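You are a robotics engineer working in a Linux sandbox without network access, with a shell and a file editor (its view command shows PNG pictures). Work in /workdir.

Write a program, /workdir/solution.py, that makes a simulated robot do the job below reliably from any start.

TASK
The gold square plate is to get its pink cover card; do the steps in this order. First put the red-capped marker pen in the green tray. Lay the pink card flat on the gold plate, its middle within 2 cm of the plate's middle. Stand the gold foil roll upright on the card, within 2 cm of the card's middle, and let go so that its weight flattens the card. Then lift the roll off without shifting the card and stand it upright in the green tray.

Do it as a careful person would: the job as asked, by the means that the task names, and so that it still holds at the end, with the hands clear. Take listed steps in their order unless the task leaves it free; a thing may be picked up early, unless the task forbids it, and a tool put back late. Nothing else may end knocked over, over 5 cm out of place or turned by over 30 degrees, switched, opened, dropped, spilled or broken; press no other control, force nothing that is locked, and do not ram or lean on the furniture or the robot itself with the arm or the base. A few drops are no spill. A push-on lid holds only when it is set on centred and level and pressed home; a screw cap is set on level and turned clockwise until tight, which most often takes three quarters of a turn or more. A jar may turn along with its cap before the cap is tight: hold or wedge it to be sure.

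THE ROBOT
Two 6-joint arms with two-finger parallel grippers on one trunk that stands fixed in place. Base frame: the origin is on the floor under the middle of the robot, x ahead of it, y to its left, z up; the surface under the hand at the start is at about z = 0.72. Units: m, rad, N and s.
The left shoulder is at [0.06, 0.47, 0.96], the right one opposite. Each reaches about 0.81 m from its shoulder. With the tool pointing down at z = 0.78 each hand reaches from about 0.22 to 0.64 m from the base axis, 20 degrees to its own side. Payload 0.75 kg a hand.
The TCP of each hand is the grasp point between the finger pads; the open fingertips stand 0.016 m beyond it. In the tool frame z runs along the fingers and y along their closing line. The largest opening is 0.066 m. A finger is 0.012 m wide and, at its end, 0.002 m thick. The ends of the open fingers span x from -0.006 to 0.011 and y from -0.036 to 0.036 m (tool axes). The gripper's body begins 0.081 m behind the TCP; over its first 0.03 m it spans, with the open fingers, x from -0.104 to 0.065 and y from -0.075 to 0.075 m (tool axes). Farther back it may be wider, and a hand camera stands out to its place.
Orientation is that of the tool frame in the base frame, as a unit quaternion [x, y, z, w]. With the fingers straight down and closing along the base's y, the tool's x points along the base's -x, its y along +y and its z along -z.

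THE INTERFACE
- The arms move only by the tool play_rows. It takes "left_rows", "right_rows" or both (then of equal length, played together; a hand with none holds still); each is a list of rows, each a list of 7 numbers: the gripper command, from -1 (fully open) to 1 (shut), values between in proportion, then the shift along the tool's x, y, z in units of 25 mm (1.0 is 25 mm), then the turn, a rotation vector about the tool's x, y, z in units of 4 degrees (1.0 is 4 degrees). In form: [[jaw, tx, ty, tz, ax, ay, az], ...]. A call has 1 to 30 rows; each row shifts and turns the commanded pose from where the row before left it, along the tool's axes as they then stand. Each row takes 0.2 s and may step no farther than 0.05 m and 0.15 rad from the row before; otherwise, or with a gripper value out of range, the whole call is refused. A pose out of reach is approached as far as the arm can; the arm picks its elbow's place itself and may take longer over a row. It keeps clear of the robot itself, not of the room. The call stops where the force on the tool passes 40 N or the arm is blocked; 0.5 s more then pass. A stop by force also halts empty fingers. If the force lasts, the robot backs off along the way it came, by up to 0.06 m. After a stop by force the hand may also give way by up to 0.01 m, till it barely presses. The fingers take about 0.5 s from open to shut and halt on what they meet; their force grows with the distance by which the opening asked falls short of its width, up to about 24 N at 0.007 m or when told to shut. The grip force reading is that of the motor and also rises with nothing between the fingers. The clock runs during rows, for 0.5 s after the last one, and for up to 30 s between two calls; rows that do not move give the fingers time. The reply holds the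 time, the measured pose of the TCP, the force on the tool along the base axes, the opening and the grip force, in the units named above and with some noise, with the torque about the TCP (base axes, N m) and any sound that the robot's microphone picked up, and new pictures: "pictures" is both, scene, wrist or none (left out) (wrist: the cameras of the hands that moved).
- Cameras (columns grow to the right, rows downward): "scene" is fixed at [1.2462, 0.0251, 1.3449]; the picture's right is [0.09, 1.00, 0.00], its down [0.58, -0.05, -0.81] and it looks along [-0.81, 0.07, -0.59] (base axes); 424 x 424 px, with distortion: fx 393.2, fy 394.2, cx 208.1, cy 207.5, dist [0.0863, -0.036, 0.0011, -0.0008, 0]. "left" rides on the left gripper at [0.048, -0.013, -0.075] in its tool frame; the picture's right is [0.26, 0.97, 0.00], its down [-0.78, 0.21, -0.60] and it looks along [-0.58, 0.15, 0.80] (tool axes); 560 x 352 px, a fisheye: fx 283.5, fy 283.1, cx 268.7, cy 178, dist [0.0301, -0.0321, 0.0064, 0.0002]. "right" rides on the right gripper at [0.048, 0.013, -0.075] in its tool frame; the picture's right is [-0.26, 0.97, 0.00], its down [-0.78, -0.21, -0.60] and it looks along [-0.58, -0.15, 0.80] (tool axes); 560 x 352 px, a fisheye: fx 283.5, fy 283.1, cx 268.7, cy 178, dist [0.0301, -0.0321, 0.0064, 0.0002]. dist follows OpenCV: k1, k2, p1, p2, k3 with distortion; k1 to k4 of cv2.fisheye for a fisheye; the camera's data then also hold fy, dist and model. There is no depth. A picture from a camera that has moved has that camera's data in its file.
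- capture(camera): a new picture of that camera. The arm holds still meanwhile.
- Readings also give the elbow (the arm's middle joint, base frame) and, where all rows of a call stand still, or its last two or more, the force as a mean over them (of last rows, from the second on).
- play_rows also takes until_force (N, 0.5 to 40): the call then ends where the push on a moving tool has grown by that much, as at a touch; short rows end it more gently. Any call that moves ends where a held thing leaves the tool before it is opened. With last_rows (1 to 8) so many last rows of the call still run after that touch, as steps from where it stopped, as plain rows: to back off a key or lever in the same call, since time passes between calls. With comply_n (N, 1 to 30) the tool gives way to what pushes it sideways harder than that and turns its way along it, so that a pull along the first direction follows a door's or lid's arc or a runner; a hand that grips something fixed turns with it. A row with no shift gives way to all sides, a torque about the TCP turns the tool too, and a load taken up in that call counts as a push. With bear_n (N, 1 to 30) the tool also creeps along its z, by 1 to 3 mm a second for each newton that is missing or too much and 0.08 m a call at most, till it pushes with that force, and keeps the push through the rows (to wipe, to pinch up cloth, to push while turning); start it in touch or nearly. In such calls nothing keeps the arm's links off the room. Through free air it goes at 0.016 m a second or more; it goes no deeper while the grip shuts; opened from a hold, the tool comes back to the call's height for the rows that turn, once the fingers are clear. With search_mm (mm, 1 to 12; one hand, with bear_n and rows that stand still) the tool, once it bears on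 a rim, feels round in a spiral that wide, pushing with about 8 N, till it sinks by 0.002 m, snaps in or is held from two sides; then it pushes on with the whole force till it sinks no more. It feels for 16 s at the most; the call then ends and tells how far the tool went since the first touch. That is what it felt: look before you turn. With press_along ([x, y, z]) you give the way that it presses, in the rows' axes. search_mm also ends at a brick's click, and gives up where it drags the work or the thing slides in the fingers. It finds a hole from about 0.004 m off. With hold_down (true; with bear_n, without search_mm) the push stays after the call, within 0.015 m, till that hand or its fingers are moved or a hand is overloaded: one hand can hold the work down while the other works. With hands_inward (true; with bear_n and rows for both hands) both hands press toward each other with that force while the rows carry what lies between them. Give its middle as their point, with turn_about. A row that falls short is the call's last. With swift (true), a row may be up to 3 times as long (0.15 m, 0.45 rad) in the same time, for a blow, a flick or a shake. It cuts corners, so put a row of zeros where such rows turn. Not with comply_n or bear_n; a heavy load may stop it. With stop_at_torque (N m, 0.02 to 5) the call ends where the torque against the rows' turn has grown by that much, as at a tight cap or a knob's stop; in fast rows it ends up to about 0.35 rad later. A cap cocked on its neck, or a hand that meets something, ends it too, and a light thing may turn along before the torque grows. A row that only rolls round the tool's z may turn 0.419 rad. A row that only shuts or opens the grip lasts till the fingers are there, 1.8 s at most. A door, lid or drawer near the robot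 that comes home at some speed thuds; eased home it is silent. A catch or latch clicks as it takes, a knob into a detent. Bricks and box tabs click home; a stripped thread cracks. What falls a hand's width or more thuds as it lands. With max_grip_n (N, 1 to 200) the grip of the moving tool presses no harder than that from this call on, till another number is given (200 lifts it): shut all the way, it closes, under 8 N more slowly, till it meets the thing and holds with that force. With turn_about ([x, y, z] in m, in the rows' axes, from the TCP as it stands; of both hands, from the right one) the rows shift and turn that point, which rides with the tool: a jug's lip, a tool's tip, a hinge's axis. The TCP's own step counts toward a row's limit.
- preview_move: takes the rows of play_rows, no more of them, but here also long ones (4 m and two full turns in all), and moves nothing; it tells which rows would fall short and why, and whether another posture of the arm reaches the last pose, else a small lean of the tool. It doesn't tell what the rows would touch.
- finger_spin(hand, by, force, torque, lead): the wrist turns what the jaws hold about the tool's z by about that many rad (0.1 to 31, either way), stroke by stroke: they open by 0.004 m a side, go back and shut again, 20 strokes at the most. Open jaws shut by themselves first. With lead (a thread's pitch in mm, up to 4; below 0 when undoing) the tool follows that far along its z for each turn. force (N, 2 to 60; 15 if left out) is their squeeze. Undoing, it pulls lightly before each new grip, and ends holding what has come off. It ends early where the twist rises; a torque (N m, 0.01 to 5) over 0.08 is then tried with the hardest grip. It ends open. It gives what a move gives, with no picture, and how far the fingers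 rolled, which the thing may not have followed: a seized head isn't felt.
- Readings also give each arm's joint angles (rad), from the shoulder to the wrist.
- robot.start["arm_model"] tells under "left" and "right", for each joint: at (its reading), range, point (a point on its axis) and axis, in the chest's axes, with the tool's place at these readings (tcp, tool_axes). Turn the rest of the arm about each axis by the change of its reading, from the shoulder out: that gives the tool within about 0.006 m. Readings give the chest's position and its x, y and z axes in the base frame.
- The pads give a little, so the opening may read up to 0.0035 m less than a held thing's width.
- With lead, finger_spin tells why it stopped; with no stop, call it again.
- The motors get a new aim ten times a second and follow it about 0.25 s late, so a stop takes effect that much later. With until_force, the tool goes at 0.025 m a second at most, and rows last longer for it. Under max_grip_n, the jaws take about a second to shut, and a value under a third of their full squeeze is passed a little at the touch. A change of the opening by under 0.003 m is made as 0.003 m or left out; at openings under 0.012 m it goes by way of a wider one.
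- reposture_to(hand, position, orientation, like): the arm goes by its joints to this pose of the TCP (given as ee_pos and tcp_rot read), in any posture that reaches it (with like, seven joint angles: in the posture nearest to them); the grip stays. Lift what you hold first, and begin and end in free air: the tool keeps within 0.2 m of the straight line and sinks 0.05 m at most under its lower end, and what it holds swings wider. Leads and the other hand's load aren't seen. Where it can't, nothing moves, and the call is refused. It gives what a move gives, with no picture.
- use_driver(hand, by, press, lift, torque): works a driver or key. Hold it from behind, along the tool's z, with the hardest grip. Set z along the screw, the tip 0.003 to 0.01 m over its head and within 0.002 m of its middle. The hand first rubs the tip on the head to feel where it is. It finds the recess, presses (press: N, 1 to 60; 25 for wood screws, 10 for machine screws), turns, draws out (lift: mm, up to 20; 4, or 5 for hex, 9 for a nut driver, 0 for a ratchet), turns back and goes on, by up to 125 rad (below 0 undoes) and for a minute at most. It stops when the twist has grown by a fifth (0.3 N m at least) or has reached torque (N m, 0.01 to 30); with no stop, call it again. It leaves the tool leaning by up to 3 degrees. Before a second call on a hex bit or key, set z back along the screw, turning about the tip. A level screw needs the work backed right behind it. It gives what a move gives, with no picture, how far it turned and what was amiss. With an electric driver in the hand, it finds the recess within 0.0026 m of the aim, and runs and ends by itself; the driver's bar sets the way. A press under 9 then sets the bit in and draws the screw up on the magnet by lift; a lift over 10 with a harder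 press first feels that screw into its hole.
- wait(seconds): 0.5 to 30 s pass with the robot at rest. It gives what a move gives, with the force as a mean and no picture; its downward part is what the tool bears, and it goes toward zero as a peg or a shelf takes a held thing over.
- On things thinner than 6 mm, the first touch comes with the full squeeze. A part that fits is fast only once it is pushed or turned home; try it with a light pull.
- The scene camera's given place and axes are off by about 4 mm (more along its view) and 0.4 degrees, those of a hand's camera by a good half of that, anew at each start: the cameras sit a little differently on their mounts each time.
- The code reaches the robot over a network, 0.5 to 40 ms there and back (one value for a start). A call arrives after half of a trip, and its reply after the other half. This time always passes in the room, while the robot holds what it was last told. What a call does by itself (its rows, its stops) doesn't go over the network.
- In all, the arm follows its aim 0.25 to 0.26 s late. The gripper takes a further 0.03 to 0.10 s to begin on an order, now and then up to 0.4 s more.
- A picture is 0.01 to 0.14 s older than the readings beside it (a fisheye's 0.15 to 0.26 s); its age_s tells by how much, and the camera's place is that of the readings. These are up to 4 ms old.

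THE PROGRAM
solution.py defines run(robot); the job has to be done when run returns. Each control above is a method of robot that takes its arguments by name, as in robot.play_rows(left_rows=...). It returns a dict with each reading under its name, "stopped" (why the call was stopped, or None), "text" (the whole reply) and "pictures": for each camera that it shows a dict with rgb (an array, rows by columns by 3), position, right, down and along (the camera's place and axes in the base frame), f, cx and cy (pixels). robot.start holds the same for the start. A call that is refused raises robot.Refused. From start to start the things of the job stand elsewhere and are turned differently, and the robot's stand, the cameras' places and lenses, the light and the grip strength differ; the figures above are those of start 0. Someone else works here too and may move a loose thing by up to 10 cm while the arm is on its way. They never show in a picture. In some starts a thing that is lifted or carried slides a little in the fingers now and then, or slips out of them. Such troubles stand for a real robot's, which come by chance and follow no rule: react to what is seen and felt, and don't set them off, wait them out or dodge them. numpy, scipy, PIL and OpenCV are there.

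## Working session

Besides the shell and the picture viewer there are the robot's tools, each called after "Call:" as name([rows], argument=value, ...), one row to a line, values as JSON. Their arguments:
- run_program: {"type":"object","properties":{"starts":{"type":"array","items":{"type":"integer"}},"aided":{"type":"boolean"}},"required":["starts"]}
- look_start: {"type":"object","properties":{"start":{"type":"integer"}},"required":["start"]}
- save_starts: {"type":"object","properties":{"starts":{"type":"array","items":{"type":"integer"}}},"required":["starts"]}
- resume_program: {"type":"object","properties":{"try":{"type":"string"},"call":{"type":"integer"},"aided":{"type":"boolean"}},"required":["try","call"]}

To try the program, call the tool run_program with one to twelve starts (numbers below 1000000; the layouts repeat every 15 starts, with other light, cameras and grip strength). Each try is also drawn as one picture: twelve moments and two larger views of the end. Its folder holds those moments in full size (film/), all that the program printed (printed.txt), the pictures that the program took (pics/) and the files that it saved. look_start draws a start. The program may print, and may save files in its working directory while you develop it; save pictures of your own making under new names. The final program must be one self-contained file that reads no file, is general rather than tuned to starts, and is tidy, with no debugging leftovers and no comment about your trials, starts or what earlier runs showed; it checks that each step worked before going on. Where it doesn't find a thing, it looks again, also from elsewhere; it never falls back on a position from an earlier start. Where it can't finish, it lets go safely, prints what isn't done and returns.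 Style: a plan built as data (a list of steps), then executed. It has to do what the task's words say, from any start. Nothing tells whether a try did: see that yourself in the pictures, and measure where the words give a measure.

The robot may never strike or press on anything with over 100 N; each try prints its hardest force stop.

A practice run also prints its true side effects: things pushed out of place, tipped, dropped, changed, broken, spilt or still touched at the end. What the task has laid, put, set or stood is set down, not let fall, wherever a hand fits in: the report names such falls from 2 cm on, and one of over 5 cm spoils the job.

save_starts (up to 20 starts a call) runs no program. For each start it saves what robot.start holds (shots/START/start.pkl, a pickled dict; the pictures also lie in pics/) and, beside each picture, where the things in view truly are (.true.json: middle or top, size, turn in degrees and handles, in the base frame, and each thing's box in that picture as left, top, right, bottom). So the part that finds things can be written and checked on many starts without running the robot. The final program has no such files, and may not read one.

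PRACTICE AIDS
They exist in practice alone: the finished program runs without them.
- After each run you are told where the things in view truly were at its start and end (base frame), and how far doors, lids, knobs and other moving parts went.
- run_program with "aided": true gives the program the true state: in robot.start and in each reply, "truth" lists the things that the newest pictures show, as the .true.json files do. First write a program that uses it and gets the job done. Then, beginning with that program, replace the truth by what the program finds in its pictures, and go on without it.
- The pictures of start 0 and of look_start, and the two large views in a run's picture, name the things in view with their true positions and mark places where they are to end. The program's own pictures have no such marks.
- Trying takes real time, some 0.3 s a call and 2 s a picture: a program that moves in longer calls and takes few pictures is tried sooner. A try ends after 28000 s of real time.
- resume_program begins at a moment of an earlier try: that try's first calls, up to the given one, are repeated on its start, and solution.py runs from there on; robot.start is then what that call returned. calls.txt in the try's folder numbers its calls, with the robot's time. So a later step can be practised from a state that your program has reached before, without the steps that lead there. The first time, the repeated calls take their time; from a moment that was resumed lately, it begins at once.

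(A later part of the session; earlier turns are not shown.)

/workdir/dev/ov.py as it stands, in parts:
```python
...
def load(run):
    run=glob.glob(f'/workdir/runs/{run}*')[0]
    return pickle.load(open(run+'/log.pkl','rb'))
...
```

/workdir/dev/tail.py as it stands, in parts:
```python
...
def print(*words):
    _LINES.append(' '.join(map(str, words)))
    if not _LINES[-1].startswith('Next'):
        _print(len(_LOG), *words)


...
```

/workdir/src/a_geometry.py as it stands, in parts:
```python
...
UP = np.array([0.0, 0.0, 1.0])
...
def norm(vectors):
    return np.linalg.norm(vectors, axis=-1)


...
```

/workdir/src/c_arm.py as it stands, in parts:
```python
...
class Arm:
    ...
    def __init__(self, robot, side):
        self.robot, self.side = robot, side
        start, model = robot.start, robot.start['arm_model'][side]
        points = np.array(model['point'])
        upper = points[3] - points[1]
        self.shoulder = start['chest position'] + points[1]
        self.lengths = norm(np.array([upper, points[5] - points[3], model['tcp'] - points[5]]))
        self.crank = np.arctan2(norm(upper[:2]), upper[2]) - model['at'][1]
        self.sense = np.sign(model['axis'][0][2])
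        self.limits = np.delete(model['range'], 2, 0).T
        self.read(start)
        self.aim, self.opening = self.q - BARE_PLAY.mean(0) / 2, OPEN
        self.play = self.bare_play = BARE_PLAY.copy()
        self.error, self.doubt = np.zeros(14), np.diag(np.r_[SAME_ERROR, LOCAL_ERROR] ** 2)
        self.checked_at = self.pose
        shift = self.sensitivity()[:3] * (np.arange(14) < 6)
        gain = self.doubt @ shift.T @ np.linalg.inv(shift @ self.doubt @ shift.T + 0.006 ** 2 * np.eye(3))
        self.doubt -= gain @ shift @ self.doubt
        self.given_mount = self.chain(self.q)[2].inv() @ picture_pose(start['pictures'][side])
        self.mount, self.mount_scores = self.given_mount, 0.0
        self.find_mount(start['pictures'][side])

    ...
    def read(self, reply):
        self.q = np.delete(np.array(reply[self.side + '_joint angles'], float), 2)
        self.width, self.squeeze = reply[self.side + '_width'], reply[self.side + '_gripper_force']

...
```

```bash
cd /workdir && cat src/b_vision.py
```

```text
# ---------------------------------------------------------------- pictures

def sample(image, uv):
    """The image's values at sub-pixel places given as (rows, columns, 2)."""
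    return cv2.remap(image, uv.astype(np.float32), None, cv2.INTER_LINEAR, borderMode=cv2.BORDER_REPLICATE)


def grown(mask, pixels):
    disc = cv2.getStructuringElement(cv2.MORPH_ELLIPSE, (2 * pixels + 1, 2 * pixels + 1))
    return cv2.dilate(mask.astype(np.uint8), disc) > 0


def opened(mask, pixels):
    """A mask without its thin parts."""
    return grown(~grown(~mask, pixels), pixels)


def distance_to(mask):
    return cv2.distanceTransform((~mask).astype(np.uint8), cv2.DIST_L2, 3)


def linked(mask, seeds):
    """The blobs of a mask that meet the seeds."""
    _, blobs = cv2.connectedComponents(mask.astype(np.uint8))
    return mask & np.isin(blobs, blobs[seeds])


def in_work_area(points):
    return (points[..., 0] > 0.1) & (points[..., 0] < 0.95) & (np.abs(points[..., 1]) < 1.0)


class Lens:
    """Turns pixels into rays of the camera's own frame, and back."""

    def __init__(self, picture):
        self.fisheye = picture['model'] == 'fisheye'
        self.f, self.dist = picture['f'], np.array(picture['dist'], float)
        self.K = np.array([[self.f, 0, picture['cx']], [0, picture['fy'], picture['cy']], [0, 0, 1]])
        self.shape = picture['rgb'].shape[:2]

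    def rays(self, uv):
        undistort = cv2.fisheye.undistortPoints if self.fisheye else cv2.undistortPoints
        xy = undistort(np.array(uv, float).reshape(-1, 1, 2), self.K, self.dist)[:, 0]
        return unit(np.c_[xy, np.ones(len(xy))])

    def pixels(self, points):
        k, off_axis = self.dist, np.maximum(np.hypot(points[:, 0], points[:, 1]), 1e-9)
        angle = np.arctan2(off_axis, points[:, 2])
        if self.fisheye:
            a2 = np.minimum(angle, 1.3) ** 2
            xy = points[:, :2] * (angle * (1 + a2 * np.polyval(k[3::-1], a2)) / off_axis)[:, None]
        else:
            xy = points[:, :2] * (np.tan(np.minimum(angle, 1.3)) / off_axis)[:, None]
            x, y = np.clip(xy, -0.8, 0.8).T
            r2 = x * x + y * y
            xy = xy * (1 + k[0] * r2 + k[1] * r2 ** 2)[:, None] + np.c_[
                2 * k[2] * x * y + k[3] * (r2 + 2 * x * x), k[2] * (r2 + 2 * y * y) + 2 * k[3] * x * y]
        return xy @ self.K[:2, :2] + self.K[:2, 2]


def silhouette(points):
    """The corners, in order, of a convex body's outline as seen from the origin."""
    directions = unit(points)
    pole = unit(directions.mean(0))
    for _ in range(20):
        lean = directions @ pole
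        if lean.min() > 0.1:
            break
        pole = unit(pole + 0.2 * directions[lean.argmin()])
    across = unit(np.cross(pole, [0.6, 0.8, 0.01]))
    flat = directions @ np.c_[across, np.cross(pole, across)] / np.maximum(directions @ pole, 0.02)[:, None]
    return points[cv2.convexHull(flat.astype(np.float32), returnPoints=False)[:, 0]]


def facing_end(roll, camera):
    """The roll's end that is turned to the camera: glare can take its colour away."""
    return turned([(0.0405 * np.sign(roll.local(camera.p)[2]), 0.0262)])


def picture_pose(picture):
    return Pose(picture['position'], np.array([picture['right'], picture['down'], picture['along']]).T)


Outline = namedtuple('Outline', 'rays normals beside')


class View:
    """A picture sorted into the things' colours. A hand's view has a mount: its pose in the tool frame."""

    def __init__(self, picture, camera, blockers, mount=None):
        self.lens, self.camera, self.mount = Lens(picture), camera, mount
        rows, columns = np.indices(self.lens.shape)
        self.hidden = grown(self.mask(blockers, camera), 5)
        self.hidden[[0, 1, -2, -1]] = self.hidden[:, [0, 1, -2, -1]] = True
        if self.lens.fisheye:
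            self.hidden |= np.hypot(columns - picture['cx'], rows - picture['cy']) > 1.07 * self.lens.f
        rgb = cv2.GaussianBlur(picture['rgb'].astype(np.float32), (0, 0), 0.7)
        self.rgb = rgb / self.table_colour(rgb, np.c_[columns[::8, ::8].ravel(), rows[::8, ::8].ravel()])
        self.labels, self.saturation = self.sort_colours()
        self.outlines = {colour: self.trace(colour) for colour in COLOURS}

    def mask(self, bodies, camera):
        """The pixels that convex bodies cover."""
        mask = np.zeros(self.lens.shape, np.uint8)
        for body in bodies:
            corners = silhouette(camera.local(body))
            edges = np.linspace(corners, np.roll(corners, -1, 0), 6, endpoint=False, axis=1).reshape(-1, 3)
            if (unit(edges)[:, 2] > 0.3).any():
                cv2.fillPoly(mask, [np.round(self.lens.pixels(edges) * 8).astype(np.int32)], 1, shift=3)
        return mask > 0

    def on_plane(self, uv, height):
        """Where pixels meet a level plane; far away for those that look above it."""
        rays = self.lens.rays(uv) @ self.camera.R.T
        return self.camera.p + rays * ((height - self.camera.p[2]) / np.minimum(rays[:, 2], -1e-3))[:, None]

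    def table_colour(self, rgb, uv):
        uv = uv[~self.hidden[uv[:, 1], uv[:, 0]]]
        on_table = in_work_area(self.on_plane(uv, TABLE))
        colours = rgb[uv[:, 1], uv[:, 0]] + 1
        dull = (np.ptp(colours, axis=1) < 0.33 * colours.max(1)) & (colours.max(1) < 200)
        colours = colours[next(keep for keep in (dull & on_table, dull, dull | True) if keep.sum() > 30)]
        brightness = colours.mean(1, keepdims=True)
        return (np.median(colours / brightness, 0) * np.median(brightness)).astype(np.float32)

    def sort_colours(self):
        hue, saturation, value = cv2.split(cv2.cvtColor(self.rgb, cv2.COLOR_RGB2HSV))
        chroma = saturation * value
        labels = np.zeros(self.lens.shape, np.uint8)
        labels[(hue > 295) & (hue <= 343) & (saturation > 0.17) & (chroma > 0.22)] = PINK
        labels[(hue > 100) & (hue < 175) & (saturation > 0.22) & (chroma > 0.10)] = GREEN
        red = ((hue > 343) | (hue < 13)) & (saturation > 0.38) & (chroma > 0.3)
        labels[red & ~grown(labels == PINK, 1) | red & (saturation > 0.5)] = RED
        gold = (hue > 17) & (hue < 65) & (saturation > np.where(value > 1.6, 0.1, 0.22)) & (chroma > 0.20)
        labels[gold] = GOLD
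        # Foil turns olive in the tray and red on the card, and the cap orange: such hues go with the nearest pure one.
        warm, thin = ((hue > 343) | (hue < 108)) & (saturation > 0.4) & (chroma > 0.08), 2 if self.mount else 1
        pure_gold = opened(gold & (hue > 26), thin)
        pure_red = opened(red & (saturation > 0.5) & ((hue > 343) | (hue < 5)), thin)
        golden = distance_to(pure_gold) < distance_to(pure_red)
        labels[linked(opened(gold | warm, thin), pure_gold) & golden] = GOLD
        labels[linked(warm | gold, pure_red) & ~golden & ((hue > 343) | (hue < 65))] = RED
        around = cv2.morphologyEx(value, cv2.MORPH_OPEN, np.ones((71, 71) if self.mount else (19, 19)))
        white = np.isin(labels, (GREY, GOLD)) & (saturation < 0.25) & (value > 1.55 * around) & (value > 1.4)
        labels[linked(white, grown(labels == RED, 6 if self.mount else 3))] = WHITE
        if self.mount:
            labels[(labels == RED) & ~linked(labels == RED, opened(labels == RED, 2))] = GREY
        for colour in COLOURS:
            _, blobs, stats, _ = cv2.connectedComponentsWithStats((labels == colour).astype(np.uint8))
            labels[(labels == colour) & (stats[blobs, cv2.CC_STAT_AREA] < 8)] = GREY
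        return labels, saturation

    def trace(self, colour):
        """Sub-pixel points along the sharp outer edges of a colour, with their normals and the pixels beside them."""
        mask = (opened(self.labels == colour, 1) if self.mount else self.labels == colour).astype(np.uint8)
        contours, _ = cv2.findContours(mask, cv2.RETR_EXTERNAL, cv2.CHAIN_APPROX_NONE)
        points = np.vstack([c[::3 if self.mount else 1, 0] for c in contours] + [np.zeros((0, 2), int)])
        points = points[~self.hidden[points[:, 1], points[:, 0]]]
        if len(points) == 0:
            return None
        cv2.drawContours(mask, contours, -1, 1, -1)
        soft = cv2.GaussianBlur(mask.astype(np.float32), (0, 0), 1.8)
        normals = -unit(np.stack([cv2.Sobel(soft, -1, *d)[points[:, 1], points[:, 0]] for d in ((1, 0), (0, 1))], 1))
        line = points[:, None] + normals[:, None] * np.r_[-7, np.arange(-2.0, 3.01, 0.5), 8][:, None]
        profile = sample(self.rgb, line)
        near, far = (norm(profile[:, i] - profile[:, -1 - i]) for i in (1, 0))
        sharp = (near > 0.55 * far) & (near > 0.1 * norm(profile[:, 1]))
        profile = profile[:, 1:-1] - (colour != WHITE) * 0.8 * profile[:, 1:-1].mean(2, keepdims=True)
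        step = profile[:, 0] - profile[:, -1]
        share = np.einsum('nkc,nc->nk', profile - profile[:, -1:], step) / ((step ** 2).sum(1)[:, None] + 1e-9)
        edge = points + normals * (0.5 * np.clip(share, 0, 1).sum(1) - 2.25)[:, None]
        outside = np.clip(np.round(line[sharp, -2]).astype(int), 0, np.array(self.lens.shape[::-1]) - 1)
        rays = self.lens.rays(edge)
        normals = unit(np.cross(self.lens.rays(edge + normals[:, ::-1] * [-1, 1]) - rays, rays))
        return Outline(rays[sharp], normals[sharp], (outside[:, 1], outside[:, 0])) if sharp.any() else None

    def seen_from(self, poses):
        return self.camera if self.mount is None or 'hand' not in poses else poses['hand'] @ self.mount

    def cover(self, name, poses):
        """The pixels that show something which would hide this thing."""
        camera, own = self.seen_from(poses), poses[name]
        cover = np.zeros(self.lens.shape, bool)
        for other in set(poses) & set(SHAPES) - {name}:
            pose, tints = poses[other], [tint for tint, _ in SHAPES[other].parts if tint != SHAPES[name].parts[0][0]]
            sights = np.array([own.p, pose.p]) - camera.p
            sizes = norm(np.array([SHAPES[name].half, SHAPES[other].half])) / norm(sights)
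            if norm(np.subtract(*unit(sights))) > sizes.sum():
                continue
            if other == 'tray' and in_tray(poses, own.p):
                cover |= (self.labels == GREEN) & ~self.mask([pose.place(TRAY_MOUTH)], camera)
            elif pose.p[2] > span(name, own)[1] or (np.diff(norm(sights)) < 0 and own.p[2] < span(other, pose)[1]):
                cover |= np.isin(self.labels, tints) | self.mask([pose.place(BODY[other])], camera)
        return cover

    def evidence(self, name, poses):
        """The share of a thing that should be in sight, and how well the picture bears it out (up to 1)."""
        camera, pose = self.seen_from(poses), poses[name]
        parts = [(colour, pose.place(points)) for colour, points in SHAPES[name].parts if colour != WHITE
                 or self.mount is None]
        wanted = np.max([colour * self.mask([points], camera) for colour, points in parts], 0)
        inside = wanted != GREY
        if inside.sum() < 20:
            return 0.0, 0.0
        coloured = np.isin(self.labels, [colour for colour, _ in parts])
        covered = self.hidden | grown(self.cover(name, poses), 1)
        if name == 'roll' and self.mount:
            covered |= self.mask([pose.place(facing_end(pose, camera))], camera)
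        core = inside & ~grown(~inside, 1) & ~covered
        if core.sum() < 15:
            return 0.0, 0.0
        twin = {'roll': 'plate', 'plate': 'roll'}.get(name)
        if twin in poses:
            covered = covered | grown(self.mask([poses[twin].place(BODY[twin])], camera), 3)
        ring = grown(inside, 5) & ~grown(inside, 2) & ~covered
        match = (self.labels == wanted)[core].mean() - 2 * (coloured[ring].mean() if ring.any() else 0.0)
        lowest, highest = SHAPES[name].saturation
        if (core & coloured).any() and not lowest <= np.median(self.saturation[core & coloured]) <= highest:
            match -= 0.45
        corners = self.lens.pixels(camera.local(np.vstack([points for _, points in parts])))
        framed = ((corners >= 0) & (corners < self.lens.shape[::-1])).all(1).mean()
        return max(framed, 0.2) * core.sum() / (inside & ~grown(~inside, 1)).sum(), match


def finger_contrast(picture, mount):
    """How sharp the picture is across the open fingers' edges, for each trial shift of the camera's mount."""
    lens = Lens(picture)
    ends = np.vstack([FINGER_EDGES, FINGER_EDGES * [1, -1, 1]])
    counts = np.ceil(np.linalg.norm(ends[:, 1] - ends[:, 0], axis=1) / 0.003).astype(int) + 3
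    points = np.vstack([np.linspace(a, b, n + 2)[1:-1] for (a, b), n in zip(ends, counts)])
    along = np.repeat(unit(ends[:, 1] - ends[:, 0]), counts, axis=0)
    uv = lens.pixels(mount.local(points))
    normals = unit(lens.pixels(mount.local(points + 0.001 * along)) - uv)[:, ::-1] * [-1, 1]
    slopes = np.stack([((lens.pixels(mount.local(points - 0.001 * axis)) - uv) * normals).sum(1) / 0.001
                       for axis in np.eye(3)], 1)
    grey = np.log(cv2.GaussianBlur(picture['rgb'].astype(np.float32).mean(2), (0, 0), 1.0) + 12)
    steps = np.arange(-60, 60.1, 0.5)
    profile = sample(grey, uv[:, None] + normals[:, None] * steps[:, None])
    sharpness = np.sqrt(np.abs(np.gradient(profile, axis=1)) + 0.004)
    index = np.clip(np.round((MOUNT_SHIFTS @ slopes.T - steps[0]) * 2).astype(int), 0, len(steps) - 1)
    return sharpness[np.arange(len(points)), index].mean(1)


MOUNT_SHIFTS = block(*[np.arange(-0.008, 0.0081, 0.0005)] * 3)


# ---------------------------------------------------------------- fitting the model to pictures

SHAPE_ERROR = 0.0006


def slack(shift, lift, tilt, turn):
    """How far a pose may be off, as a covariance: sideways and upward in m, tilted and turned in degrees."""
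    return np.diag([shift, shift, lift, deg(tilt), deg(tilt), deg(turn)]) ** 2


def resting_slack(name, pose, shift, turn):
    """A resting thing may only slide and turn; a standing roll looks the same however it is turned."""
    return slack(shift, 1e-5, 0.01, 0.01 if name == 'roll' and upright(pose) else turn)


def match_outline(view, camera, body, outline, side, scale):
    """For outline points: their miss in pixels from a convex body's outline, its normal there and its point.

    The colour lies inside that outline if side is 1, and outside it if side is -1.
    """
    corners = silhouette(camera.local(body))
    following = np.roll(corners, -1, 0)
    normals = unit(np.cross(corners, following))
    normals *= -np.sign((normals @ corners.mean(0)).sum())
    misses = view.lens.f * outline.rays @ normals.T
    agreement = side * outline.normals @ normals.T
    edge = (misses - 6 * scale * (1 - agreement)).argmax(1)
    each = np.arange(len(edge))
    a, b, normal = corners[edge], following[edge], normals[edge]
    across = np.cross(outline.rays, normal)
    from_a, from_b = (a * across).sum(1), (b * across).sum(1)
    point = a + (b - a) * np.clip(from_a / (from_a - from_b + 1e-12), 0, 1)[:, None]
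    miss = misses[each, edge]
    distance = np.maximum(np.abs(miss), misses.max(1)) + np.where(agreement[each, edge] < 0.75, 1e3, 0)
    return miss, distance, normal @ camera.R.T, camera.place(point)


Part = namedtuple('Part', 'name points side usable')
Fit = namedtuple('Fit', 'poses slacks score')


def parts_of_colour(view, colour, poses):
    """The parts that may own a colour's edge points, each with the points at which nothing hides it."""
    parts = [(name, points, 1) for name in poses if name in SHAPES for tint, points in SHAPES[name].parts
             if tint == colour]
    if colour == GOLD and 'roll' in poses and view.mount:
        parts.append(('roll', facing_end(poses['roll'], view.seen_from(poses)), -1))
    return [Part(*part, ~view.cover(part[0], poses)[view.outlines[colour].beside]) for part in parts]


def fit(views, prior, slacks, scales, held=None, start=None):
    """Move the poses named in slacks, 'hand' among them, till the things' outlines lie on the pictures' edges.

    Scales tell, round by round, how many mm off an edge may be. The held thing rides with the hand, and its
    slack is along the hand's axes. Returns the poses, the slack left in them, and how much they explain.
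    """
    poses = dict(start or prior)
    columns = {name: slice(6 * i, 6 * i + 6) for i, name in enumerate(slacks)}
    colours = {tint for name in (SHAPES if 'hand' in slacks else slacks) for tint, _ in SHAPES[name].parts}
    pieces = [(view, view.outlines[colour], parts_of_colour(view, colour, poses))
              for view in views for colour in colours if view.outlines[colour]]
    for scale in scales:
        normal_matrix, gradient, score = np.zeros((6 * len(slacks),) * 2), np.zeros(6 * len(slacks)), 0.0
        for name, spread in slacks.items():
            expected, axes = prior[name], np.eye(3)
            if name == held:
                expected, axes = poses['hand'] @ prior['hand'].inv() @ expected, poses['hand'].R
            axes, offset = np.kron(np.eye(2), axes), poses[name].offset(expected)
            weight = axes @ np.linalg.inv(spread) @ axes.T
            normal_matrix[columns[name], columns[name]] = weight
            gradient[columns[name]] = weight @ offset
            score -= offset @ weight @ offset
        for view, outline, parts in pieces:
            camera = view.seen_from(poses)
            widths = np.clip([0.001 * scale * view.lens.f / norm(poses[part.name].p - camera.p) for part in parts],
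                             2 if view.mount else 1, 40)
            matches = [match_outline(view, camera, poses[part.name].place(part.points), outline, part.side, width)
                       for part, width in zip(parts, widths)]
            owner = np.argmin([distance for _, distance, _, _ in matches], 0) if parts else None
            for i, (part, (miss, distance, normal, point), width) in enumerate(zip(parts, matches, widths)):
                weight = ((owner == i) & part.usable) * np.maximum(1 - (distance / (2.5 * width)) ** 2, 0) ** 2
                score += weight.sum()
                magnified = view.lens.f / norm(point - camera.p)
                weight *= (12 if view.mount else 3) / (weight.sum() + 25)
                weight /= max(1.0, width / 4) ** 2 + (SHAPE_ERROR * magnified) ** 2
                push = -normal * magnified[:, None]
                jacobian = np.zeros((len(miss), len(gradient)))
                for mover, share in ((part.name, 1), ('hand', (part.name == held) - (view.mount is not None))):
                    if mover in slacks:
                        jacobian[:, columns[mover]] = share * np.c_[push, np.cross(point - poses[mover].p, push)]
                normal_matrix += jacobian.T @ (jacobian * weight[:, None])
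                gradient += jacobian.T @ (miss * weight)
        step, hand = -np.linalg.solve(normal_matrix, gradient), poses.get('hand')
        for name in slacks:
            poses[name] = poses[name].moved(step[columns[name]][:3], step[columns[name]][3:])
        if held:
            poses[held] = poses['hand'] @ hand.inv() @ poses[held]
    covariance = np.linalg.inv(normal_matrix)
    return Fit(poses, {name: covariance[part, part] for name, part in columns.items()}, score)


def set_on(height, name, pose):
    return pose.moved((height - span(name, pose)[0]) * UP)


def rested(view, name, pose, things, height=None):
    """Fit a thing that rests on something, from a guess; returns its pose, share in sight and match."""
    for scales in ((22, 15, 9, 6, 4, 2, 2), (4, 3, 2, 2)):
        pose = set_on(height or support(name, pose.p, things), name, pose)
        pose = fit([view], {**things, name: pose}, {name: resting_slack(name, pose, 0.05, 60)}, scales).poses[name]
    return (pose, *view.evidence(name, {**things, name: pose}))


def search(view, name, things):
    """Look all over a picture for a thing, in each way that it can rest; returns its pose or None."""
    others = {other: pose for other, pose in things.items() if other != name}
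    shape = SHAPES[name]
    attitudes = list(rot_z(shape.yaws))
    if name == 'roll':
        attitudes += list(rot_z(deg([0, 45, 90, 135])) @ rot_y(np.pi / 2))
    heights = [None, ROLL_TOP] if name == 'card' else [None]
    mask = view.labels == shape.parts[0][0]
    blobs = [mask]
    if shape.parts[0][0] == GOLD:
        blobs.append(mask & (view.saturation > shape.saturation[0]) & (view.saturation < shape.saturation[1]))
    if name == 'card':
        blobs.append(grown(mask, int(0.035 * view.lens.f / norm(view.camera.p - [0.5, 0, TABLE]))))
    seeds = []
    for blob in blobs:
        _, _, stats, centres = cv2.connectedComponentsWithStats(blob.astype(np.uint8))
        for area, centre in zip(stats[1:, cv2.CC_STAT_AREA], centres[1:]):
            spot = view.on_plane(centre, TABLE + shape.half[2])[0]
            size = area * (norm(spot - view.camera.p) / view.lens.f) ** 2
            if in_work_area(spot) and size > 0.15 * shape.half[0] * shape.half[1] and all(
                    norm(centre - seed) > 3 for _, seed in seeds):
                seeds.append((size, centre))
    best, best_score = None, 0.0
    for (_, centre), height, R in itertools.product(sorted(seeds, key=lambda s: -s[0])[:6], heights, attitudes):
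        spot = view.on_plane(centre, (height or TABLE) + shape.half[2])[0]
        pose, share, match = rested(view, name, Pose(spot - (0.042 * R[:, 0] if name == 'pen' else 0), R), others,
                                    height)
        score = match + 0.2 * share + 0.05 * (pose.R[2, 2] > 0.9)
        borne = height is None or 'roll' not in things or roll_under(pose, things)
        if share > 0.2 and match > 0.65 and score > best_score and borne and in_work_area(pose.p):
            best, best_score = pose, score
    return best


def clutter(view):
    """The points of the table's plane that the picture does not show to be plain and empty."""
    spots = block(np.arange(0.1, 0.9, 0.005), np.arange(-0.5, 0.5, 0.005), [TABLE])
    shade = np.log(cv2.GaussianBlur(view.rgb, (0, 0), 0.8) + 0.15)
    edges = np.hypot(cv2.Sobel(shade, -1, 1, 0), cv2.Sobel(shade, -1, 0, 1)).max(2) / 8
    busy = (edges > 0.055) | (view.labels != GREY) | view.hidden
    uv = view.lens.pixels(view.camera.local(spots)).reshape(-1, 200, 2)
    return spots[sample(busy.astype(np.float32), uv).ravel() > 0.3]
```

```bash
cd /workdir && cat dev/build.py dev/tail.py dev/ov.py dev/t_plan.py dev/rq.sh dev/seg.sh; ls runs; ls dev
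```

```text
import sys, glob
s=''.join(open(f).read().rstrip('\n')+'\n\n\n' for f in sorted(glob.glob('/workdir/src/[a-z]_*.py'))).rstrip('\n')+'\n'
if len(sys.argv)>1:
    s+=open('/workdir/dev/tail.py').read()
    for extra in sys.argv[2:]: s+='\n'+extra+'\n'
open('/workdir/solution.py','w').write(s); compile(s,'solution.py','exec'); print(s.count('\n'),'lines')


# ================================================================ development only
import pickle as _pickle, time as _time, traceback as _traceback
np.set_printoptions(linewidth=220, suppress=True, precision=1)
_N = {'tray': 'tray', 'card': 'lot card', 'roll': 'foil roll', 'plate': 'blanking plate', 'pen': 'marker pen'}
_LOG, _T, _STATE = [], {}, {'clock': 0.0}


class _Spy:
    def __init__(self, robot):
        self.r, self.start, self.Refused = robot, robot.start, robot.Refused

    def __getattr__(self, name):
        def call(**kw):
            reply = getattr(self.r, name)(**kw)
            _LOG.append(dict(name=name, kw=kw, reply=reply))
            _STATE['clock'] = reply.get('clock', _STATE['clock'])
            for t in reply.get('truth') or []:
                _T[t['name']] = t
            if len(_LOG) > 420:
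                raise RuntimeError('too many calls')
            if reply['stopped']:
                print('   STOP', len(_LOG), reply['stopped'])
            return reply
        return call


def _wrap(cls, name, after):
    inner = getattr(cls, name)

    def outer(self, *a, **k):
        before = _time.process_time()
        try:
            return inner(self, *a, **k)
        finally:
            after(self, _time.process_time() - before, *a, **k)
    setattr(cls, name, outer)


def _say(text):
    _LINES.append(f"  {len(_LOG):3d} {_STATE['clock']:5.1f} {text}")


_print, _LINES = print, []


def print(*words):
    _LINES.append(' '.join(map(str, words)))
    if not _LINES[-1].startswith('Next'):
        _print(len(_LOG), *words)


def _looked(job, dt, arm=None):
    _LOG[-1]['model'] = dict(things={n: (p.p, p.R) for n, p in job.things.items()}, doubtful=set(job.doubtful), load=job.load and (job.load.name, job.load.gripped.p, job.load.gripped.R),
                             arms={a.side: dict(q=a.q.copy(), error=a.error.copy(), pose=(a.pose.p, a.pose.R), mount=(a.mount.p, a.mount.R), width=a.width, doubt=a.doubt.copy()) for a in job.arms})
    out = ''
    for n, p in job.things.items():
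        mark = '!' if n in job.doubtful else ''
        out += f' {n}{mark}' + (f"{((p.p - _T[_N[n]]['centre']) * 1000).round().astype(int).tolist()}".replace(' ', '') if _N[n] in _T else f'{(p.p * 1000).round().astype(int).tolist()}'.replace(' ', ''))
    if arm:
        e = arm.pose.offset(arm.chain(arm.q)[2])
        out += f' | {arm.side} off {e[:3] * 1000} {np.degrees(e[3:])} loc {arm.error[8:11] * 1000}'
    if job.load:
        e = job.load.inside.offset(job.load.gripped); n = job.load.name
        out += f' | slid {e[:3] * 1000} {np.degrees(e[3:])}' + (f" tilt {_T[_N[n]]['tilt']}" if _N[n] in _T else '')
    _say(f'look {dt:.1f}s' + out)


def _moved(arm, dt, pose, **k):
    e = arm.pose.offset(pose)
    _say(f'move {arm.side} to {(pose.p * 1000).round()} err {e[:3] * 1000} {np.degrees(e[3:])} w {arm.width * 1000:.1f}/{arm.squeeze} play {(arm.play[:, 1:3] * 1000).round().ravel()}')


def _travelled(job, dt, arm, pose, branch):
    e = arm.pose.offset(pose)
    _say(f'travel {dt:.1f}s {arm.side} to {(pose.p * 1000).round()} dip {np.degrees(np.arcsin(-pose.R[2, 2])):.0f} err {e[:3] * 1000} {np.degrees(e[3:])} q {arm.q.round(2).tolist()} w {arm.width * 1000:.1f}')


_wrap(Job, 'look', _looked)
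_wrap(Arm, 'move', _moved)
_wrap(Job, 'travel', _travelled)
_wrap(Arm, 'set_opening', lambda arm, dt, opening, rows=1: opening != OPEN and _say(f'jaw {opening * 1000:.0f} -> {arm.width * 1000:.1f}/{arm.squeeze}'))
_run = run


def run(robot):
    for t in robot.start.get('truth') or []:
        _T[t['name']] = t
    try:
        _run(_Spy(robot))
    except Exception:
        print(_traceback.format_exc())
    finally:
        open('dev.txt', 'w').write('\n'.join(_LINES) + '\n')
        _pickle.dump(dict(start=robot.start, log=_LOG), open('log.pkl', 'wb'))
"""ov.py RUN idx... : model outlines over the pictures of the looks that ended at these calls. L=1 shows labels."""
import sys, pickle, glob, os, types
exec(''.join(open(f).read() for f in sorted(glob.glob('/workdir/src/[a-z]_*.py'))))
from PIL import Image
np.set_printoptions(linewidth=200, suppress=True, precision=1)
PAL=np.array([[0,0,0],[255,100,200],[255,200,0],[0,200,0],[255,0,0],[255,255,255]],np.uint8)
def load(run):
    run=glob.glob(f'/workdir/runs/{run}*')[0]
    return pickle.load(open(run+'/log.pkl','rb'))
def rebuild(D,i):
    """views, things, arms at look i"""
    L=D['log']; m=L[i-1]['model']; rb=types.SimpleNamespace(start=D['start'])
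    arms=[Arm(rb,'left'),Arm(rb,'right')]
    for a in arms:
        d=m['arms'][a.side]; a.q,a.error,a.width,a.mount,a.doubt=d['q'],d['error'],d['width'],Pose(*d['mount']),d['doubt']; a.checked_at=a.pose
    things={n:Pose(*p) for n,p in m['things'].items()}
    cam=L[i-1]['kw']['camera']; j=i if cam=='scene' else i-1
    pic=L[j-1]['reply']['pictures']['scene']
    views=[(View(pic,picture_pose(pic),[b for a in arms for b in a.bodies()]),pic)]; arm=None
    if cam!='scene':
        arm=arms[cam=='right']; pic=L[i-1]['reply']['pictures'][cam]
        views.append((View(pic,arm.pose@arm.mount,arm.bodies()[:4]+arms[cam=='left'].bodies(),arm.mount),pic))
    return views,things,arms,arm
def draw(v,pic,things,labels=False,k=1):
    im=(255*(pic['rgb']/255)**0.7).astype(np.uint8)
    if labels: im=np.where(v.labels[...,None]>0,PAL[v.labels],im//2)
    im=cv2.resize(im,None,fx=k,fy=k,interpolation=cv2.INTER_CUBIC if not labels else cv2.INTER_NEAREST)
    for c in cv2.findContours(v.hidden.astype(np.uint8),cv2.RETR_LIST,cv2.CHAIN_APPROX_NONE)[0]: cv2.polylines(im,[(c*k+(k-1)/2).astype(np.int32)],True,(0,0,255),1)
    cam=v.seen_from(things)
    for n in things:
        if n not in SHAPES: continue
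        for c,b in SHAPES[n].parts:
            cs=silhouette(cam.local(things[n].place(b))); e=np.linspace(cs,np.roll(cs,-1,0),8,endpoint=False,axis=1).reshape(-1,3)
            if (unit(e)[:,2]>0.3).any(): cv2.polylines(im,[np.round((v.lens.pixels(e)*k+(k-1)/2)*8).astype(np.int32)],True,(0,255,255),1,cv2.LINE_AA,3)
    return im
def tile(views,things,tag,labels=False):
    t=np.zeros((352,560+352,3),np.uint8); v,pic=views[0]
    im=draw(v,pic,things,labels,2); uv=v.lens.pixels(v.camera.local(np.array([p.p for n,p in things.items() if n in SHAPES])))*2
    c=(uv.min(0)+uv.max(0))/2; h=int(min(424,max(176,np.ptp(uv,axis=0).max()/2+90))); c=np.clip(c,h,848-h).astype(int)
    t[:,560:]=cv2.resize(im[c[1]-h:c[1]+h,c[0]-h:c[0]+h],(352,352),interpolation=cv2.INTER_AREA)
    if len(views)>1: t[:,:560]=draw(*views[1],things,labels)
    cv2.putText(t,tag,(5,20),0,0.7,(255,255,0),2); return t
def sheet(tiles,out='/workdir/pics/ov.png',per=2):
    while len(tiles)%per: tiles.append(tiles[0]*0)
    Image.fromarray(np.vstack([np.hstack(tiles[i:i+per]) for i in range(0,len(tiles),per)])).save(out)
if __name__=='__main__':
    D=load(sys.argv[1]); tiles=[]
    for i in map(int,sys.argv[2:]):
        views,things,arms,arm=rebuild(D,i)
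        print(i,' | '.join(' '.join(f'{n}:{a:.2f}/{b:.2f}' for n in things for a,b in [v.evidence(n,things)] if a>0) for v,_ in views))
        tiles.append(tile(views,things,str(i),bool(os.environ.get('L'))))
    sheet(tiles,per=2 if len(tiles)>1 else 1)
import sys, pickle, json, time, types
exec(''.join(open(f'src/{f}.py').read() for f in ('a_geometry','b_vision','c_arm','d_planner')))
from PIL import Image
np.set_printoptions(linewidth=200, suppress=True, precision=2)
N={'tray':'tray','card':'lot card','roll':'foil roll','plate':'blanking plate','pen':'marker pen'}
tiles=[]
for s in range(int(sys.argv[1]),int(sys.argv[2])):
    st=pickle.load(open(f'shots/{s}/start.pkl','rb')); rb=types.SimpleNamespace(start=st)
    T={t['name']:t for t in json.load(open(f'shots/{s}/pics/000_scene.true.json'))['things']}
    P={n:Pose(T[N[n]]['centre'],rot_z(deg(T[N[n]]['yaw']))) for n in N}
    arms=[Arm(rb,'left'),Arm(rb,'right')]
    pic=st['pictures']['scene']; v=View(pic,picture_pose(pic),[b for a in arms for b in a.bodies()]); busy=clutter(v); foot=np.vstack([P[n].place(BODY[n]) for n in P]); foot=foot[foot[:,2]<TABLE+0.012]
    im=(255*(pic['rgb']/255)**0.7).astype(np.uint8)
    cv2.drawContours(im,cv2.findContours(v.hidden.astype(np.uint8),cv2.RETR_LIST,cv2.CHAIN_APPROX_NONE)[0],-1,(0,0,255),1)
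    for u in v.lens.pixels(v.camera.local(busy)): cv2.circle(im,tuple(np.round(u).astype(int)),0,(255,0,0),-1)
    tiles.append(im)
    print('layout',s)
    for name,place in (('pen',inside_tray),('card',partial(on_middle_of,'plate')),('roll',partial(on_middle_of,'card')),('roll',inside_tray)):
        for hop in range(2):
            t0=time.time(); rs=[r for r in (choose_route(a,name,place,P) for a in arms) if r]; relay=not rs
            if relay: rs=[r for r in (choose_route(a,name,partial(within_reach_of,b,foot,busy),P) for a,b in (arms,arms[::-1])) if r]
            if not rs: print('   ',name,'NO ROUTE'); break
            r=min(rs,key=lambda r:r.cost); inside=seated(name,r.grip.inv()@P[name]); q=r.arm.solve(r.grip,r.branch)
            rel,c=choose_release(r.arm,r.branch,q,name,inside,HANDLING[name].attitudes(*r.place(P,name,r.arm),things=P),P)
            loc=P[name].inv()@r.grip
            if relay or hop: print(f'    {name:5s}{"relay" if relay else "     "} {r.arm.side:5s} {time.time()-t0:.1f}s cost {r.cost:.1f} ({c:.1f}) dip {np.degrees(np.arcsin(-r.grip.R[2,2])):.0f}>{np.degrees(np.arcsin(-rel.R[2,2])):.0f} rel.head {np.degrees(bearing(loc.R[:,2])):4.0f}',(loc.p*1000).round(),q,r.arm.solve(rel,r.branch),(rel@inside).p)
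            P[name]=rel@inside
            if relay: im[v.mask([P[name].place(BODY[name])],v.camera)]=(0,255,255) if name=='pen' else (255,255,0)
            if name=='card': P[name]=Pose(P['plate'].p+0.0055*UP,rot_z(P[name].yaw))
            if name=='pen': P[name]=Pose(P[name].p,rot_z(P[name].yaw))
            if not relay: break
while len(tiles)%4: tiles.append(tiles[0]*0)
Image.fromarray(np.vstack([np.hstack(tiles[i:i+4]) for i in range(0,len(tiles),4)])).save('pics/table.png')
#!/bin/bash
# rq.sh RUN[:upto] ... : quiet replays, two at a time
printf '%s\n' "$@" | xargs -P2 -I{} bash -c 'a={}; r=${a%%:*}; u=${a##*:}; [ "$u" = "$r" ] && u=999; UPTO=$u python3 /workdir/dev/replay.py -q $r > /tmp/rq_$r.txt 2>&1'
for a in "$@"; do cut -c1-235 /tmp/rq_${a%%:*}.txt; done
#!/bin/bash
# seg.sh RUN FROM TO : part of the dev log, shortened
awk -v a=$2 -v b=$3 '{ if ($1 ~ /^[0-9]+$/) n=$1; if (n>=a && n<=b) print }' /workdir/runs/$1/dev.txt | grep -v "^   STOP" | sed 's/ (the readings are from.*//; s/; the commanded pose is now.*//' | cut -c1-${4:-225}
002_start0
005_start0
006_start1
007_start1
008_start0
008_start1
009_start0
009_start2
009_start3
009_start4
010_start0
010_start3
010_start4
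010_start5
011_start0
012_start0
012_start10
012_start11
012_start12
012_start13
012_start14
012_start6
012_start7
012_start8
012_start9
arm1.py
build.py
bundle.py
col.py
dbg_track.py
fing.py
fing2.py
hsv.py
kin0.py
labels.py
mont.py
mounts.pkl
multi.py
ov.py
ov0.py
penshape.py
replay.py
rq.sh
sag.py
seg.sh
sflag.py
shapes.py
slips.py
t_hand.py
t_mount.py
t_plan.py
t_scene.py
tail.py
tools_show.py
torq.py
torq2.py
```

```bash
cd /workdir && cat > /tmp/crank.py <<'EOF'
import sys, pickle, types, glob
exec(''.join(open(f).read() for f in sorted(glob.glob('/workdir/src/[a-z]_*.py'))))
np.set_printoptions(linewidth=200, suppress=True, precision=4)
rows=[]
for s in range(60):
    st=pickle.load(open(f'shots/{s}/start.pkl','rb'))
    for side in ('left','right'):
        m=st['arm_model'][side]; P=np.array(m['point']); up=P[3]-P[1]
        ax=np.array(m['axis'][1])
        signed=np.arctan2(np.cross(UP,up)@ax, up[2])-m['at'][1]
        rows.append((s,side=='right',signed,np.arctan2(norm(up[:2]),up[2])-m['at'][1],m['at'][1],*ax))
R=np.array(rows); print(R[:,2].min(),R[:,2].max()); print(R[np.abs(R[:,2]-R[:,3])>1e-3]); print(R[:4])
print(st['arm_model']['left'])
EOF
python3 /tmp/crank.py
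```

```text
0.1957260645474257 0.19615663190895247
[[14.      0.      0.1958  0.3065 -0.2511  0.218   0.976   0.    ]
 [39.      0.      0.1959  0.3134 -0.2546  0.2887  0.9574  0.    ]
 [44.      0.      0.1959  0.424  -0.31   -0.078   0.997   0.    ]
 [54.      0.      0.196   0.2661 -0.2311  0.3855  0.9227  0.    ]
 [59.      0.      0.196   0.3772 -0.2866  0.2361  0.9717  0.    ]]
[[ 0.      0.      0.1959  0.1959  0.2108  0.4274  0.9041  0.    ]
 [ 0.      1.      0.196   0.1959  0.4131 -0.8789  0.4771  0.    ]
 [ 1.      0.      0.1961  0.1961  0.0429  0.2905  0.9569  0.    ]
 [ 1.      1.      0.1961  0.1961  0.6559 -0.8323  0.5543  0.    ]]
{'at': [0.23841, -0.28658, 0.0, 1.75563, -0.00157, 1.68267, 0.23754], 'range': [[-3.05433, 3.05433], [-1.81514, 1.22173], [0.0, 0.0], [0.03491, 3.10669], [-3.05433, 3.05433], [-1.8326, 2.19911], [-3.05433, 3.05433]], 'point': [[0.06, 0.47, -0.048], [0.06, 0.47, 0.0], [0.06, 0.47, 0.0], [0.0331, 0.4765, 0.3046], [0.2265, 0.4295, 0.3249], [0.3231, 0.4061, 0.3351], [0.3221, 0.4065, 0.2303]], 'axis': [[0.0, 0.0, -1.0], [0.2361, 0.9717, 0.0], [0.0, 0.0, 0.0], [0.2361, 0.9717, 0.0], [-0.9667, 0.2349, -0.1016], [0.236, 0.9718, 0.0015], [0.0095, -0.0039, 0.9999]], 'slides': [False, False, False, False, False, False, False], 'tcp': [0.3213, 0.4068, 0.1353], 'tool_axes': [[-1.0, -0.0002, 0.0088], [-0.0001, 1.0, 0.0039], [-0.0088, 0.0039, -1.0]]}
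```

```bash
cd /workdir && python3 - <<'EOF'
import re
p='src/c_arm.py'; s=open(p).read()
s=s.replace("self.crank = np.arctan2(norm(upper[:2]), upper[2]) - model['at'][1]","self.crank = np.arctan2(np.cross(UP, upper) @ model['axis'][1], upper[2]) - model['at'][1]")
open(p,'w').write(s)
EOF
bash dev/seg.sh 012_start6 60 135 200 | head -70; cat dev/torq2.py
```

```text
   60  78.3 jaw 0 -> 1.2/32.6
   61  79.8 move left to [655. 232. 847.] err [-0.2  0.1 -3.1] [-0.  -0.1  0. ] w 1.2/33.0 play [10. -0. 51. 11.]
   63  79.8 look 0.6s tray[8,-2,1] card![7,-7,1] roll[7,-6,0] plate[8,-5,1] pen[9,-2,0] | left off [ 7.7 -9.1 -5.6] [ 1.6  1.  -0.4] loc [ 0.9 -0.4  1. ] | slid [ 0.1 -0.3  2.5] [ 0.  -0.3 -0.4] tilt 
   64  83.6 travel 0.0s left to [531. 113. 808.] dip 26 err [1.3 0.  1.4] [ 0.  -0.3  0. ] q [0.39, 0.81, 1.61, -1.39, -0.84, 2.35] w 1.2
   66  83.6 look 0.6s tray[7,-2,1] card![7,-5,0] roll[8,-8,1] plate[7,-3,1] pen[9,-2,0] | left off [ 7.6 -7.  -5.8] [2.  0.2 0. ] loc [ 0.9 -0.1  0. ] | slid [ 0.1 -0.5  1.2] [ 0.6 -0.  -0. ] tilt 26
   67  85.5 move left to [530. 113. 795.] err [ 0.5 -0.7  1. ] [-0.1  0.   0.2] w 1.2/32.7 play [ 8. -2. 49. 10.]
   68  87.2 move left to [530. 113. 783.] err [ 0.5 -0.2  2. ] [-0.2  0.4  0.2] w 1.2/33.3 play [ 8. -2. 49. 10.]
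   70  92.5 move left to [516. 176. 785.] err [ 1.7 -0.6  2.8] [-0.2 -0.4 -0.1] w 66.0/0.1 play [ 7. -3. 43. 10.]
   72  92.5 look 0.3s tray[7,-2,1] card[8,-5,0] roll[9,-2,0] plate[6,-5,1] pen[9,-2,0] | left off [ 5.4 -8.3 -6. ] [ 2.3  0.3 -0.3] loc [-0.2 -0.9  0.4]
   77 109.8 travel 0.0s left to [ 310.  470. 1000.] dip 90 err [-2.3 -4.   4.2] [-1.1 -1.1 -0.5] q [-0.04, -0.38, 2.15, 0.05, 1.33, -0.06] w 66.0
   78 109.8 look 0.1s tray[8,-2,1] card[8,-4,0] roll[8,-8,1] plate[6,-5,1] pen[9,-2,0]
Next: stand the roll on the card
   79 116.5 travel 0.0s left to [627. 174. 847.] dip 52 err [-1.4 -0.9 -2.5] [-0.3  0.8  0.3] q [0.57, 0.78, 1.23, -0.55, 0.62, 0.95] w 66.0
   81 116.5 look 0.3s tray[8,-2,1] card[8,-4,0] roll[7,-5,0] plate[7,-5,1] pen[9,-2,0] | left off [ 5.5 -7.   3.7] [ 1.4 -0.4  0.8] loc [ 0.1 -1.   1.3]
   83 116.5 look 0.3s tray[8,-2,1] card[8,-4,0] roll[7,-6,0] plate[7,-5,1] pen[9,-2,0] | left off [ 5.6 -7.7  3.8] [ 1.5 -0.3  0.7] loc [ 0.2 -1.4  1.4]
   84 118.8 move left to [648. 176. 820.] err [-2.1 -0.7 -1.8] [-0.   0.2 -0.1] w 66.0/0.1 play [ 9. -2. 44. 10.]
   86 118.8 look 0.3s tray[8,-2,1] card[8,-4,0] roll[7,-7,1] plate[7,-5,1] pen[9,-2,0] | left off [ 5.6 -7.9  3.4] [ 1.5 -0.2  0.6] loc [ 0.3 -1.4  1.3]
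   88 121.8 move left to [675. 175. 784.] err [ 0.9 -0.5  1. ] [ 0.  -0.1  0.1] w 66.0/0.1 play [ 7. -0. 43. 13.]
   90 121.8 look 0.2s tray[8,-2,1] card[8,-4,0] roll[5,-6,1] plate[7,-5,1] pen[9,-2,0] | left off [ 5.9 -7.3  0.6] [1.3 0.9 0.6] loc [ 1.1 -0.9 -0.1]
   92 123.6 move left to [674. 176. 784.] err [-0.9 -0.  -1.3] [ 0.   0.1 -0.3] w 66.0/0.1 play [ 9.  5. 48. 20.]
   93 125.2 jaw 0 -> 55.0/33.0
   94 126.7 move left to [672. 177. 808.] err [-0.5 -1.8  5.7] [-0.5  0.2  0.3] w 55.0/33.0 play [21.  7. 72. 25.]
   96 126.7 look 0.6s tray[8,-2,1] card[8,-4,0] roll![5,-5,0] plate[7,-5,1] pen[9,-2,0] | left off [ 6.2 -7.2  0.5] [1.3 0.7 0.6] loc [ 1.2 -0.9 -0.2] | slid [ 0.5  0.4 -0.3] [-0.1 -1.4  0.1] tilt 1
   97 129.9 travel 0.0s left to [538.  62. 819.] dip 54 err [ 4.8 -1.9 11.3] [-1.1 -0.8  0.3] q [0.84, 0.83, 1.2, -0.68, 0.74, 1.26] w 55.0
   99 129.9 look 0.6s tray[8,-2,1] card[6,-4,0] roll![7,-4,-2] plate[7,-5,1] pen[9,-2,0] | left off [ 8.4 -5.3  0.4] [ 1.3 -0.6  0.6] loc [ 1.4  0.1 -1.5] | slid [0.8 0.5 0.5] [ 0.1  0.  -0. ] tilt 2
  101 132.7 move left to [536.  62. 807.] err [-0.3 -1.3 -0.3] [-0.2 -0.2 -0.1] w 55.0/32.7 play [13. -4. 61. 20.]
  102 134.7 move left to [536.  62. 791.] err [ 2.8 -2.7  2.7] [-0.4 -0.3  0.2] w 55.0/32.9 play [13. -4. 61. 20.]
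  104 140.1 move left to [499.  60. 845.] err [ 0.4 -1.4  0.6] [-0.4 -0.2  0.3] w 66.0/0.1 play [10.  1. 49. 18.]
  106 140.1 look 0.3s tray[7,-4,1] card[9,-3,0] roll[7,-4,0] plate[7,-5,1] pen[9,-2,0] | left off [ 9.6 -6.3  3.1] [ 1.6 -0.8  1. ] loc [ 1.6 -0.4  0.2]
  108 149.1 travel 0.0s left to [ 310.  470. 1000.] dip 90 err [-1.  -1.2  6.8] [-0.  -1.4  0.2] q [-0.04, -0.4, 2.15, 0.04, 1.33, -0.06] w 66.0
  109 149.1 look 0.1s tray[8,-2,1] card[8,-5,0] roll[9,-6,0] plate[7,-5,1] pen[9,-2,0]
Next: stand the roll in the tray
  111 157.5 travel 0.0s right to [523.   1. 852.] dip 45 err [ -1.5  -6.1 -10. ] [-1.   0.7  0.2] q [0.68, 0.82, 1.23, 0.82, 0.54, -1.1] w 65.9
  113 157.5 look 0.3s tray[8,-2,1] card[9,-4,0] roll[8,-5,0] plate[8,-3,1] pen[9,-2,0] | right off [ 2.9 -3.1 -2. ] [-2.3 -1.3  1.4] loc [-1.3 -1.6  2.2]
  114 159.1 move right to [521.   3. 852.] err [-2.2 -0.5 -3.8] [-0.4  0.2 -0.1] w 65.9/0.1 play [-9.  2. 32. 21.]
  116 159.1 look 0.3s tray[8,-2,1] card[8,-3,0] roll[7,-5,0] plate[8,-4,1] pen[9,-2,0] | right off [ 3.  -3.4 -2.2] [-2.6 -1.3  1.1] loc [-1.3 -1.7  2.1]
  117 161.1 move right to [529.  25. 827.] err [ 1.6  0.2 -2.2] [-0.3 -0.1 -0.3] w 65.9/0.1 play [-3. -2. 35. 13.]
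  119 161.1 look 0.3s tray[8,-2,1] card[8,-3,0] roll[8,-5,0] plate[9,-5,1] pen[9,-2,0] | right off [ 2.7 -3.9 -0.8] [-2.5 -1.3  1. ] loc [-1.6 -2.1  3.1]
  120 163.3 move right to [541.  55. 795.] err [-0.3 -0.4 -1. ] [ 0.   0.1 -0.1] w 65.9/0.0 play [-3. -1. 34. 16.]
  122 163.3 look 0.8s tray[8,-2,1] card[8,-5,0] roll![8,-5,0] plate[7,-5,1] pen[9,-2,0] | right off [ 4.5 -3.5 -4.4] [-2.1 -1.4  0.9] loc [-0.7 -1.7  0.1]
  123 166.4 move right to [523.   1. 852.] err [-1.4 -1.4 -7.7] [-0.4  0.8  0.4] w 65.9/0.0 play [ 1. -2. 44. 15.]
the roll is no longer where it was
  125 174.3 travel 0.0s right to [ 310. -470. 1000.] dip 90 err [1.6 0.7 6.9] [ 0.5 -1.8  0.1] q [-0.01, -0.38, 2.12, 0.05, 1.36, -0.0] w 65.9
  126 174.3 look 0.1s tray[8,-2,1] card[8,-5,0] roll[9,-6,0] plate[7,-5,1] pen[9,-2,0]
Next: stand the roll in the tray
  128 182.2 travel 0.0s right to [492.  27. 852.] dip 45 err [-0.4  0.1  1.4] [ 0.3  0.4 -0.4] q [0.95, 0.8, 1.23, -0.66, 0.47, 0.97] w 65.9
  130 182.2 look 0.3s tray[8,-2,1] card[11,-5,0] roll[8,-5,0] plate[7,-5,1] pen[9,-2,0] | right off [ 4.  -0.   1.7] [-1.7 -1.4  1.7] loc [-1.  -0.6  1.4]
  132 182.2 look 0.3s tray[8,-2,1] card[10,-5,0] roll[7,-5,0] plate[7,-5,1] pen[9,-2,0] | right off [3.9 0.2 2.2] [-1.9 -1.3  1.6] loc [-1.2 -0.3  1.9]
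  133 184.6 move right to [511.  41. 827.] err [-1.3  1.9  0. ] [0.1 0.1 0.2] w 65.9/0.0 play [ 1. -9. 44.  8.]
  135 184.6 look 0.3s tray[8,-2,1] card[10,-5,0] roll[7,-4,0] plate[7,-5,1] pen[9,-2,0] | right off [3.5 0.  2.6] [-2.  -1.2  1.5] loc [-1.5 -0.5  2.2]
exec(open("/workdir/dev/torq.py").read().rsplit("if __name__",1)[0])
def rows(run,s):
    D=load(run); rb=types.SimpleNamespace(start=D['start']); a=Arm(rb,s); pose=a.chain(a.aim)[2]; out=[]; prev=a.q
    for i,l in enumerate(D['log'],1):
        r=l['reply']
        if s+'_rows' in l['kw']:
            for row in l['kw'][s+'_rows']: pose=pose@Pose(np.array(row[1:4])*0.025,rotation(np.array(row[4:])*deg(4)))
        elif l['kw'].get('hand')==s: pose=Pose(l['kw']['position'],Rotation.from_quat(l['kw']['orientation']).as_matrix())
        else: continue
        a.read(r)
        if r['stopped']: pose=a.chain(a.q)[2]
        aim=a.solve(pose,a.branch); F=np.array(r[s+'_ft_force']); J=jac(a,a.q); Fc=F@rot_z(a.sense*a.q[0])
        out.append(np.r_[i,a.q,(a.q-aim)*1000,(a.q-prev)*1000,Fc,J[:3].T@F,r[s+'_moment'],a.squeeze>10 and a.width>.045,bool(r['stopped'])]); prev=a.q
    return np.array(out)
if __name__=='__main__':
    np.set_printoptions(precision=1)
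    for t in rows(sys.argv[1],sys.argv[2]):
        if int(sys.argv[3])<=t[0]<=int(sys.argv[4]): print(int(t[0]),'q',np.round(t[2:4],2).tolist(),round(t[5],2),'lag',t[7:13].round(),'dq',t[13:19].round(),'F',t[19:22].round(),'tau',t[22:28],'load' if t[-2] else '','STOP' if t[-1] else '')
```

```bash
cd /workdir && grep -h -n -v "^  " runs/012_start*/dev.txt | grep -v "Next:" | cut -d: -f2- | sed 's/ (the readings.*//' | cut -c1-110 | sort | uniq -c | sort -rn; L=1 python3 dev/ov.py 012_start6 122 119
```

```text
     14 the right arm stopped: stopped in row 3 (right hand): the force on the tool passed its limit at 40 N
     11 the left arm stopped: stopped in row 4 (left hand): the force on the tool passed its limit at 40 N
     10 no way to take the card to its place
      9 the pen is no longer where it was
      9 the left arm stopped: stopped in row 3 (left hand): the force on the tool passed its limit at 40 N
      6 the right arm stopped: stopped in row 4 (right hand): the force on the tool passed its limit at 40 N
      6 no way to take the roll to its place
      5 The job is done.
      4 the fingers did not get hold of the pen
      3 the right arm stopped: stopped in row 5 (right hand): the force on the tool passed its limit at 40 N
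      3 Not done: stand the roll in the tray
      2 the left arm stopped: stopped in row 6 (left hand): the force on the tool passed its limit at 40 N
      2 the left arm stopped: stopped in row 5 (left hand): the force on the tool passed its limit at 40 N
      2 the left arm has no free way
      1 the roll is no longer where it was
      1 the roll has slid in the fingers and is to be gripped anew
      1 the right arm stopped: stopped in row 9 (right hand): the held thing left the tool; the commanded pose is now 
      1 the right arm stopped: stopped in row 6 (right hand): the force on the tool passed its limit at 40 N
      1 the right arm stopped: stopped in row 4 (right hand): the held thing left the tool; the commanded pose is now 
      1 Not done: put the marker pen in the tray; lay the card on the plate; stand the roll on the card; stand the rol
      1 Not done: lay the card on the plate; stand the roll on the card; stand the roll in the tray
122 tray:1.00/0.93 card:0.28/0.98 plate:0.05/1.00 pen:1.00/0.95 | card:0.29/0.96 roll:0.80/0.98 plate:0.01/1.00
119 tray:1.00/0.93 card:0.36/0.98 roll:0.31/0.99 plate:0.05/0.98 pen:1.00/0.95 | card:0.27/0.73 roll:0.67/1.00 plate:0.02/1.00
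```

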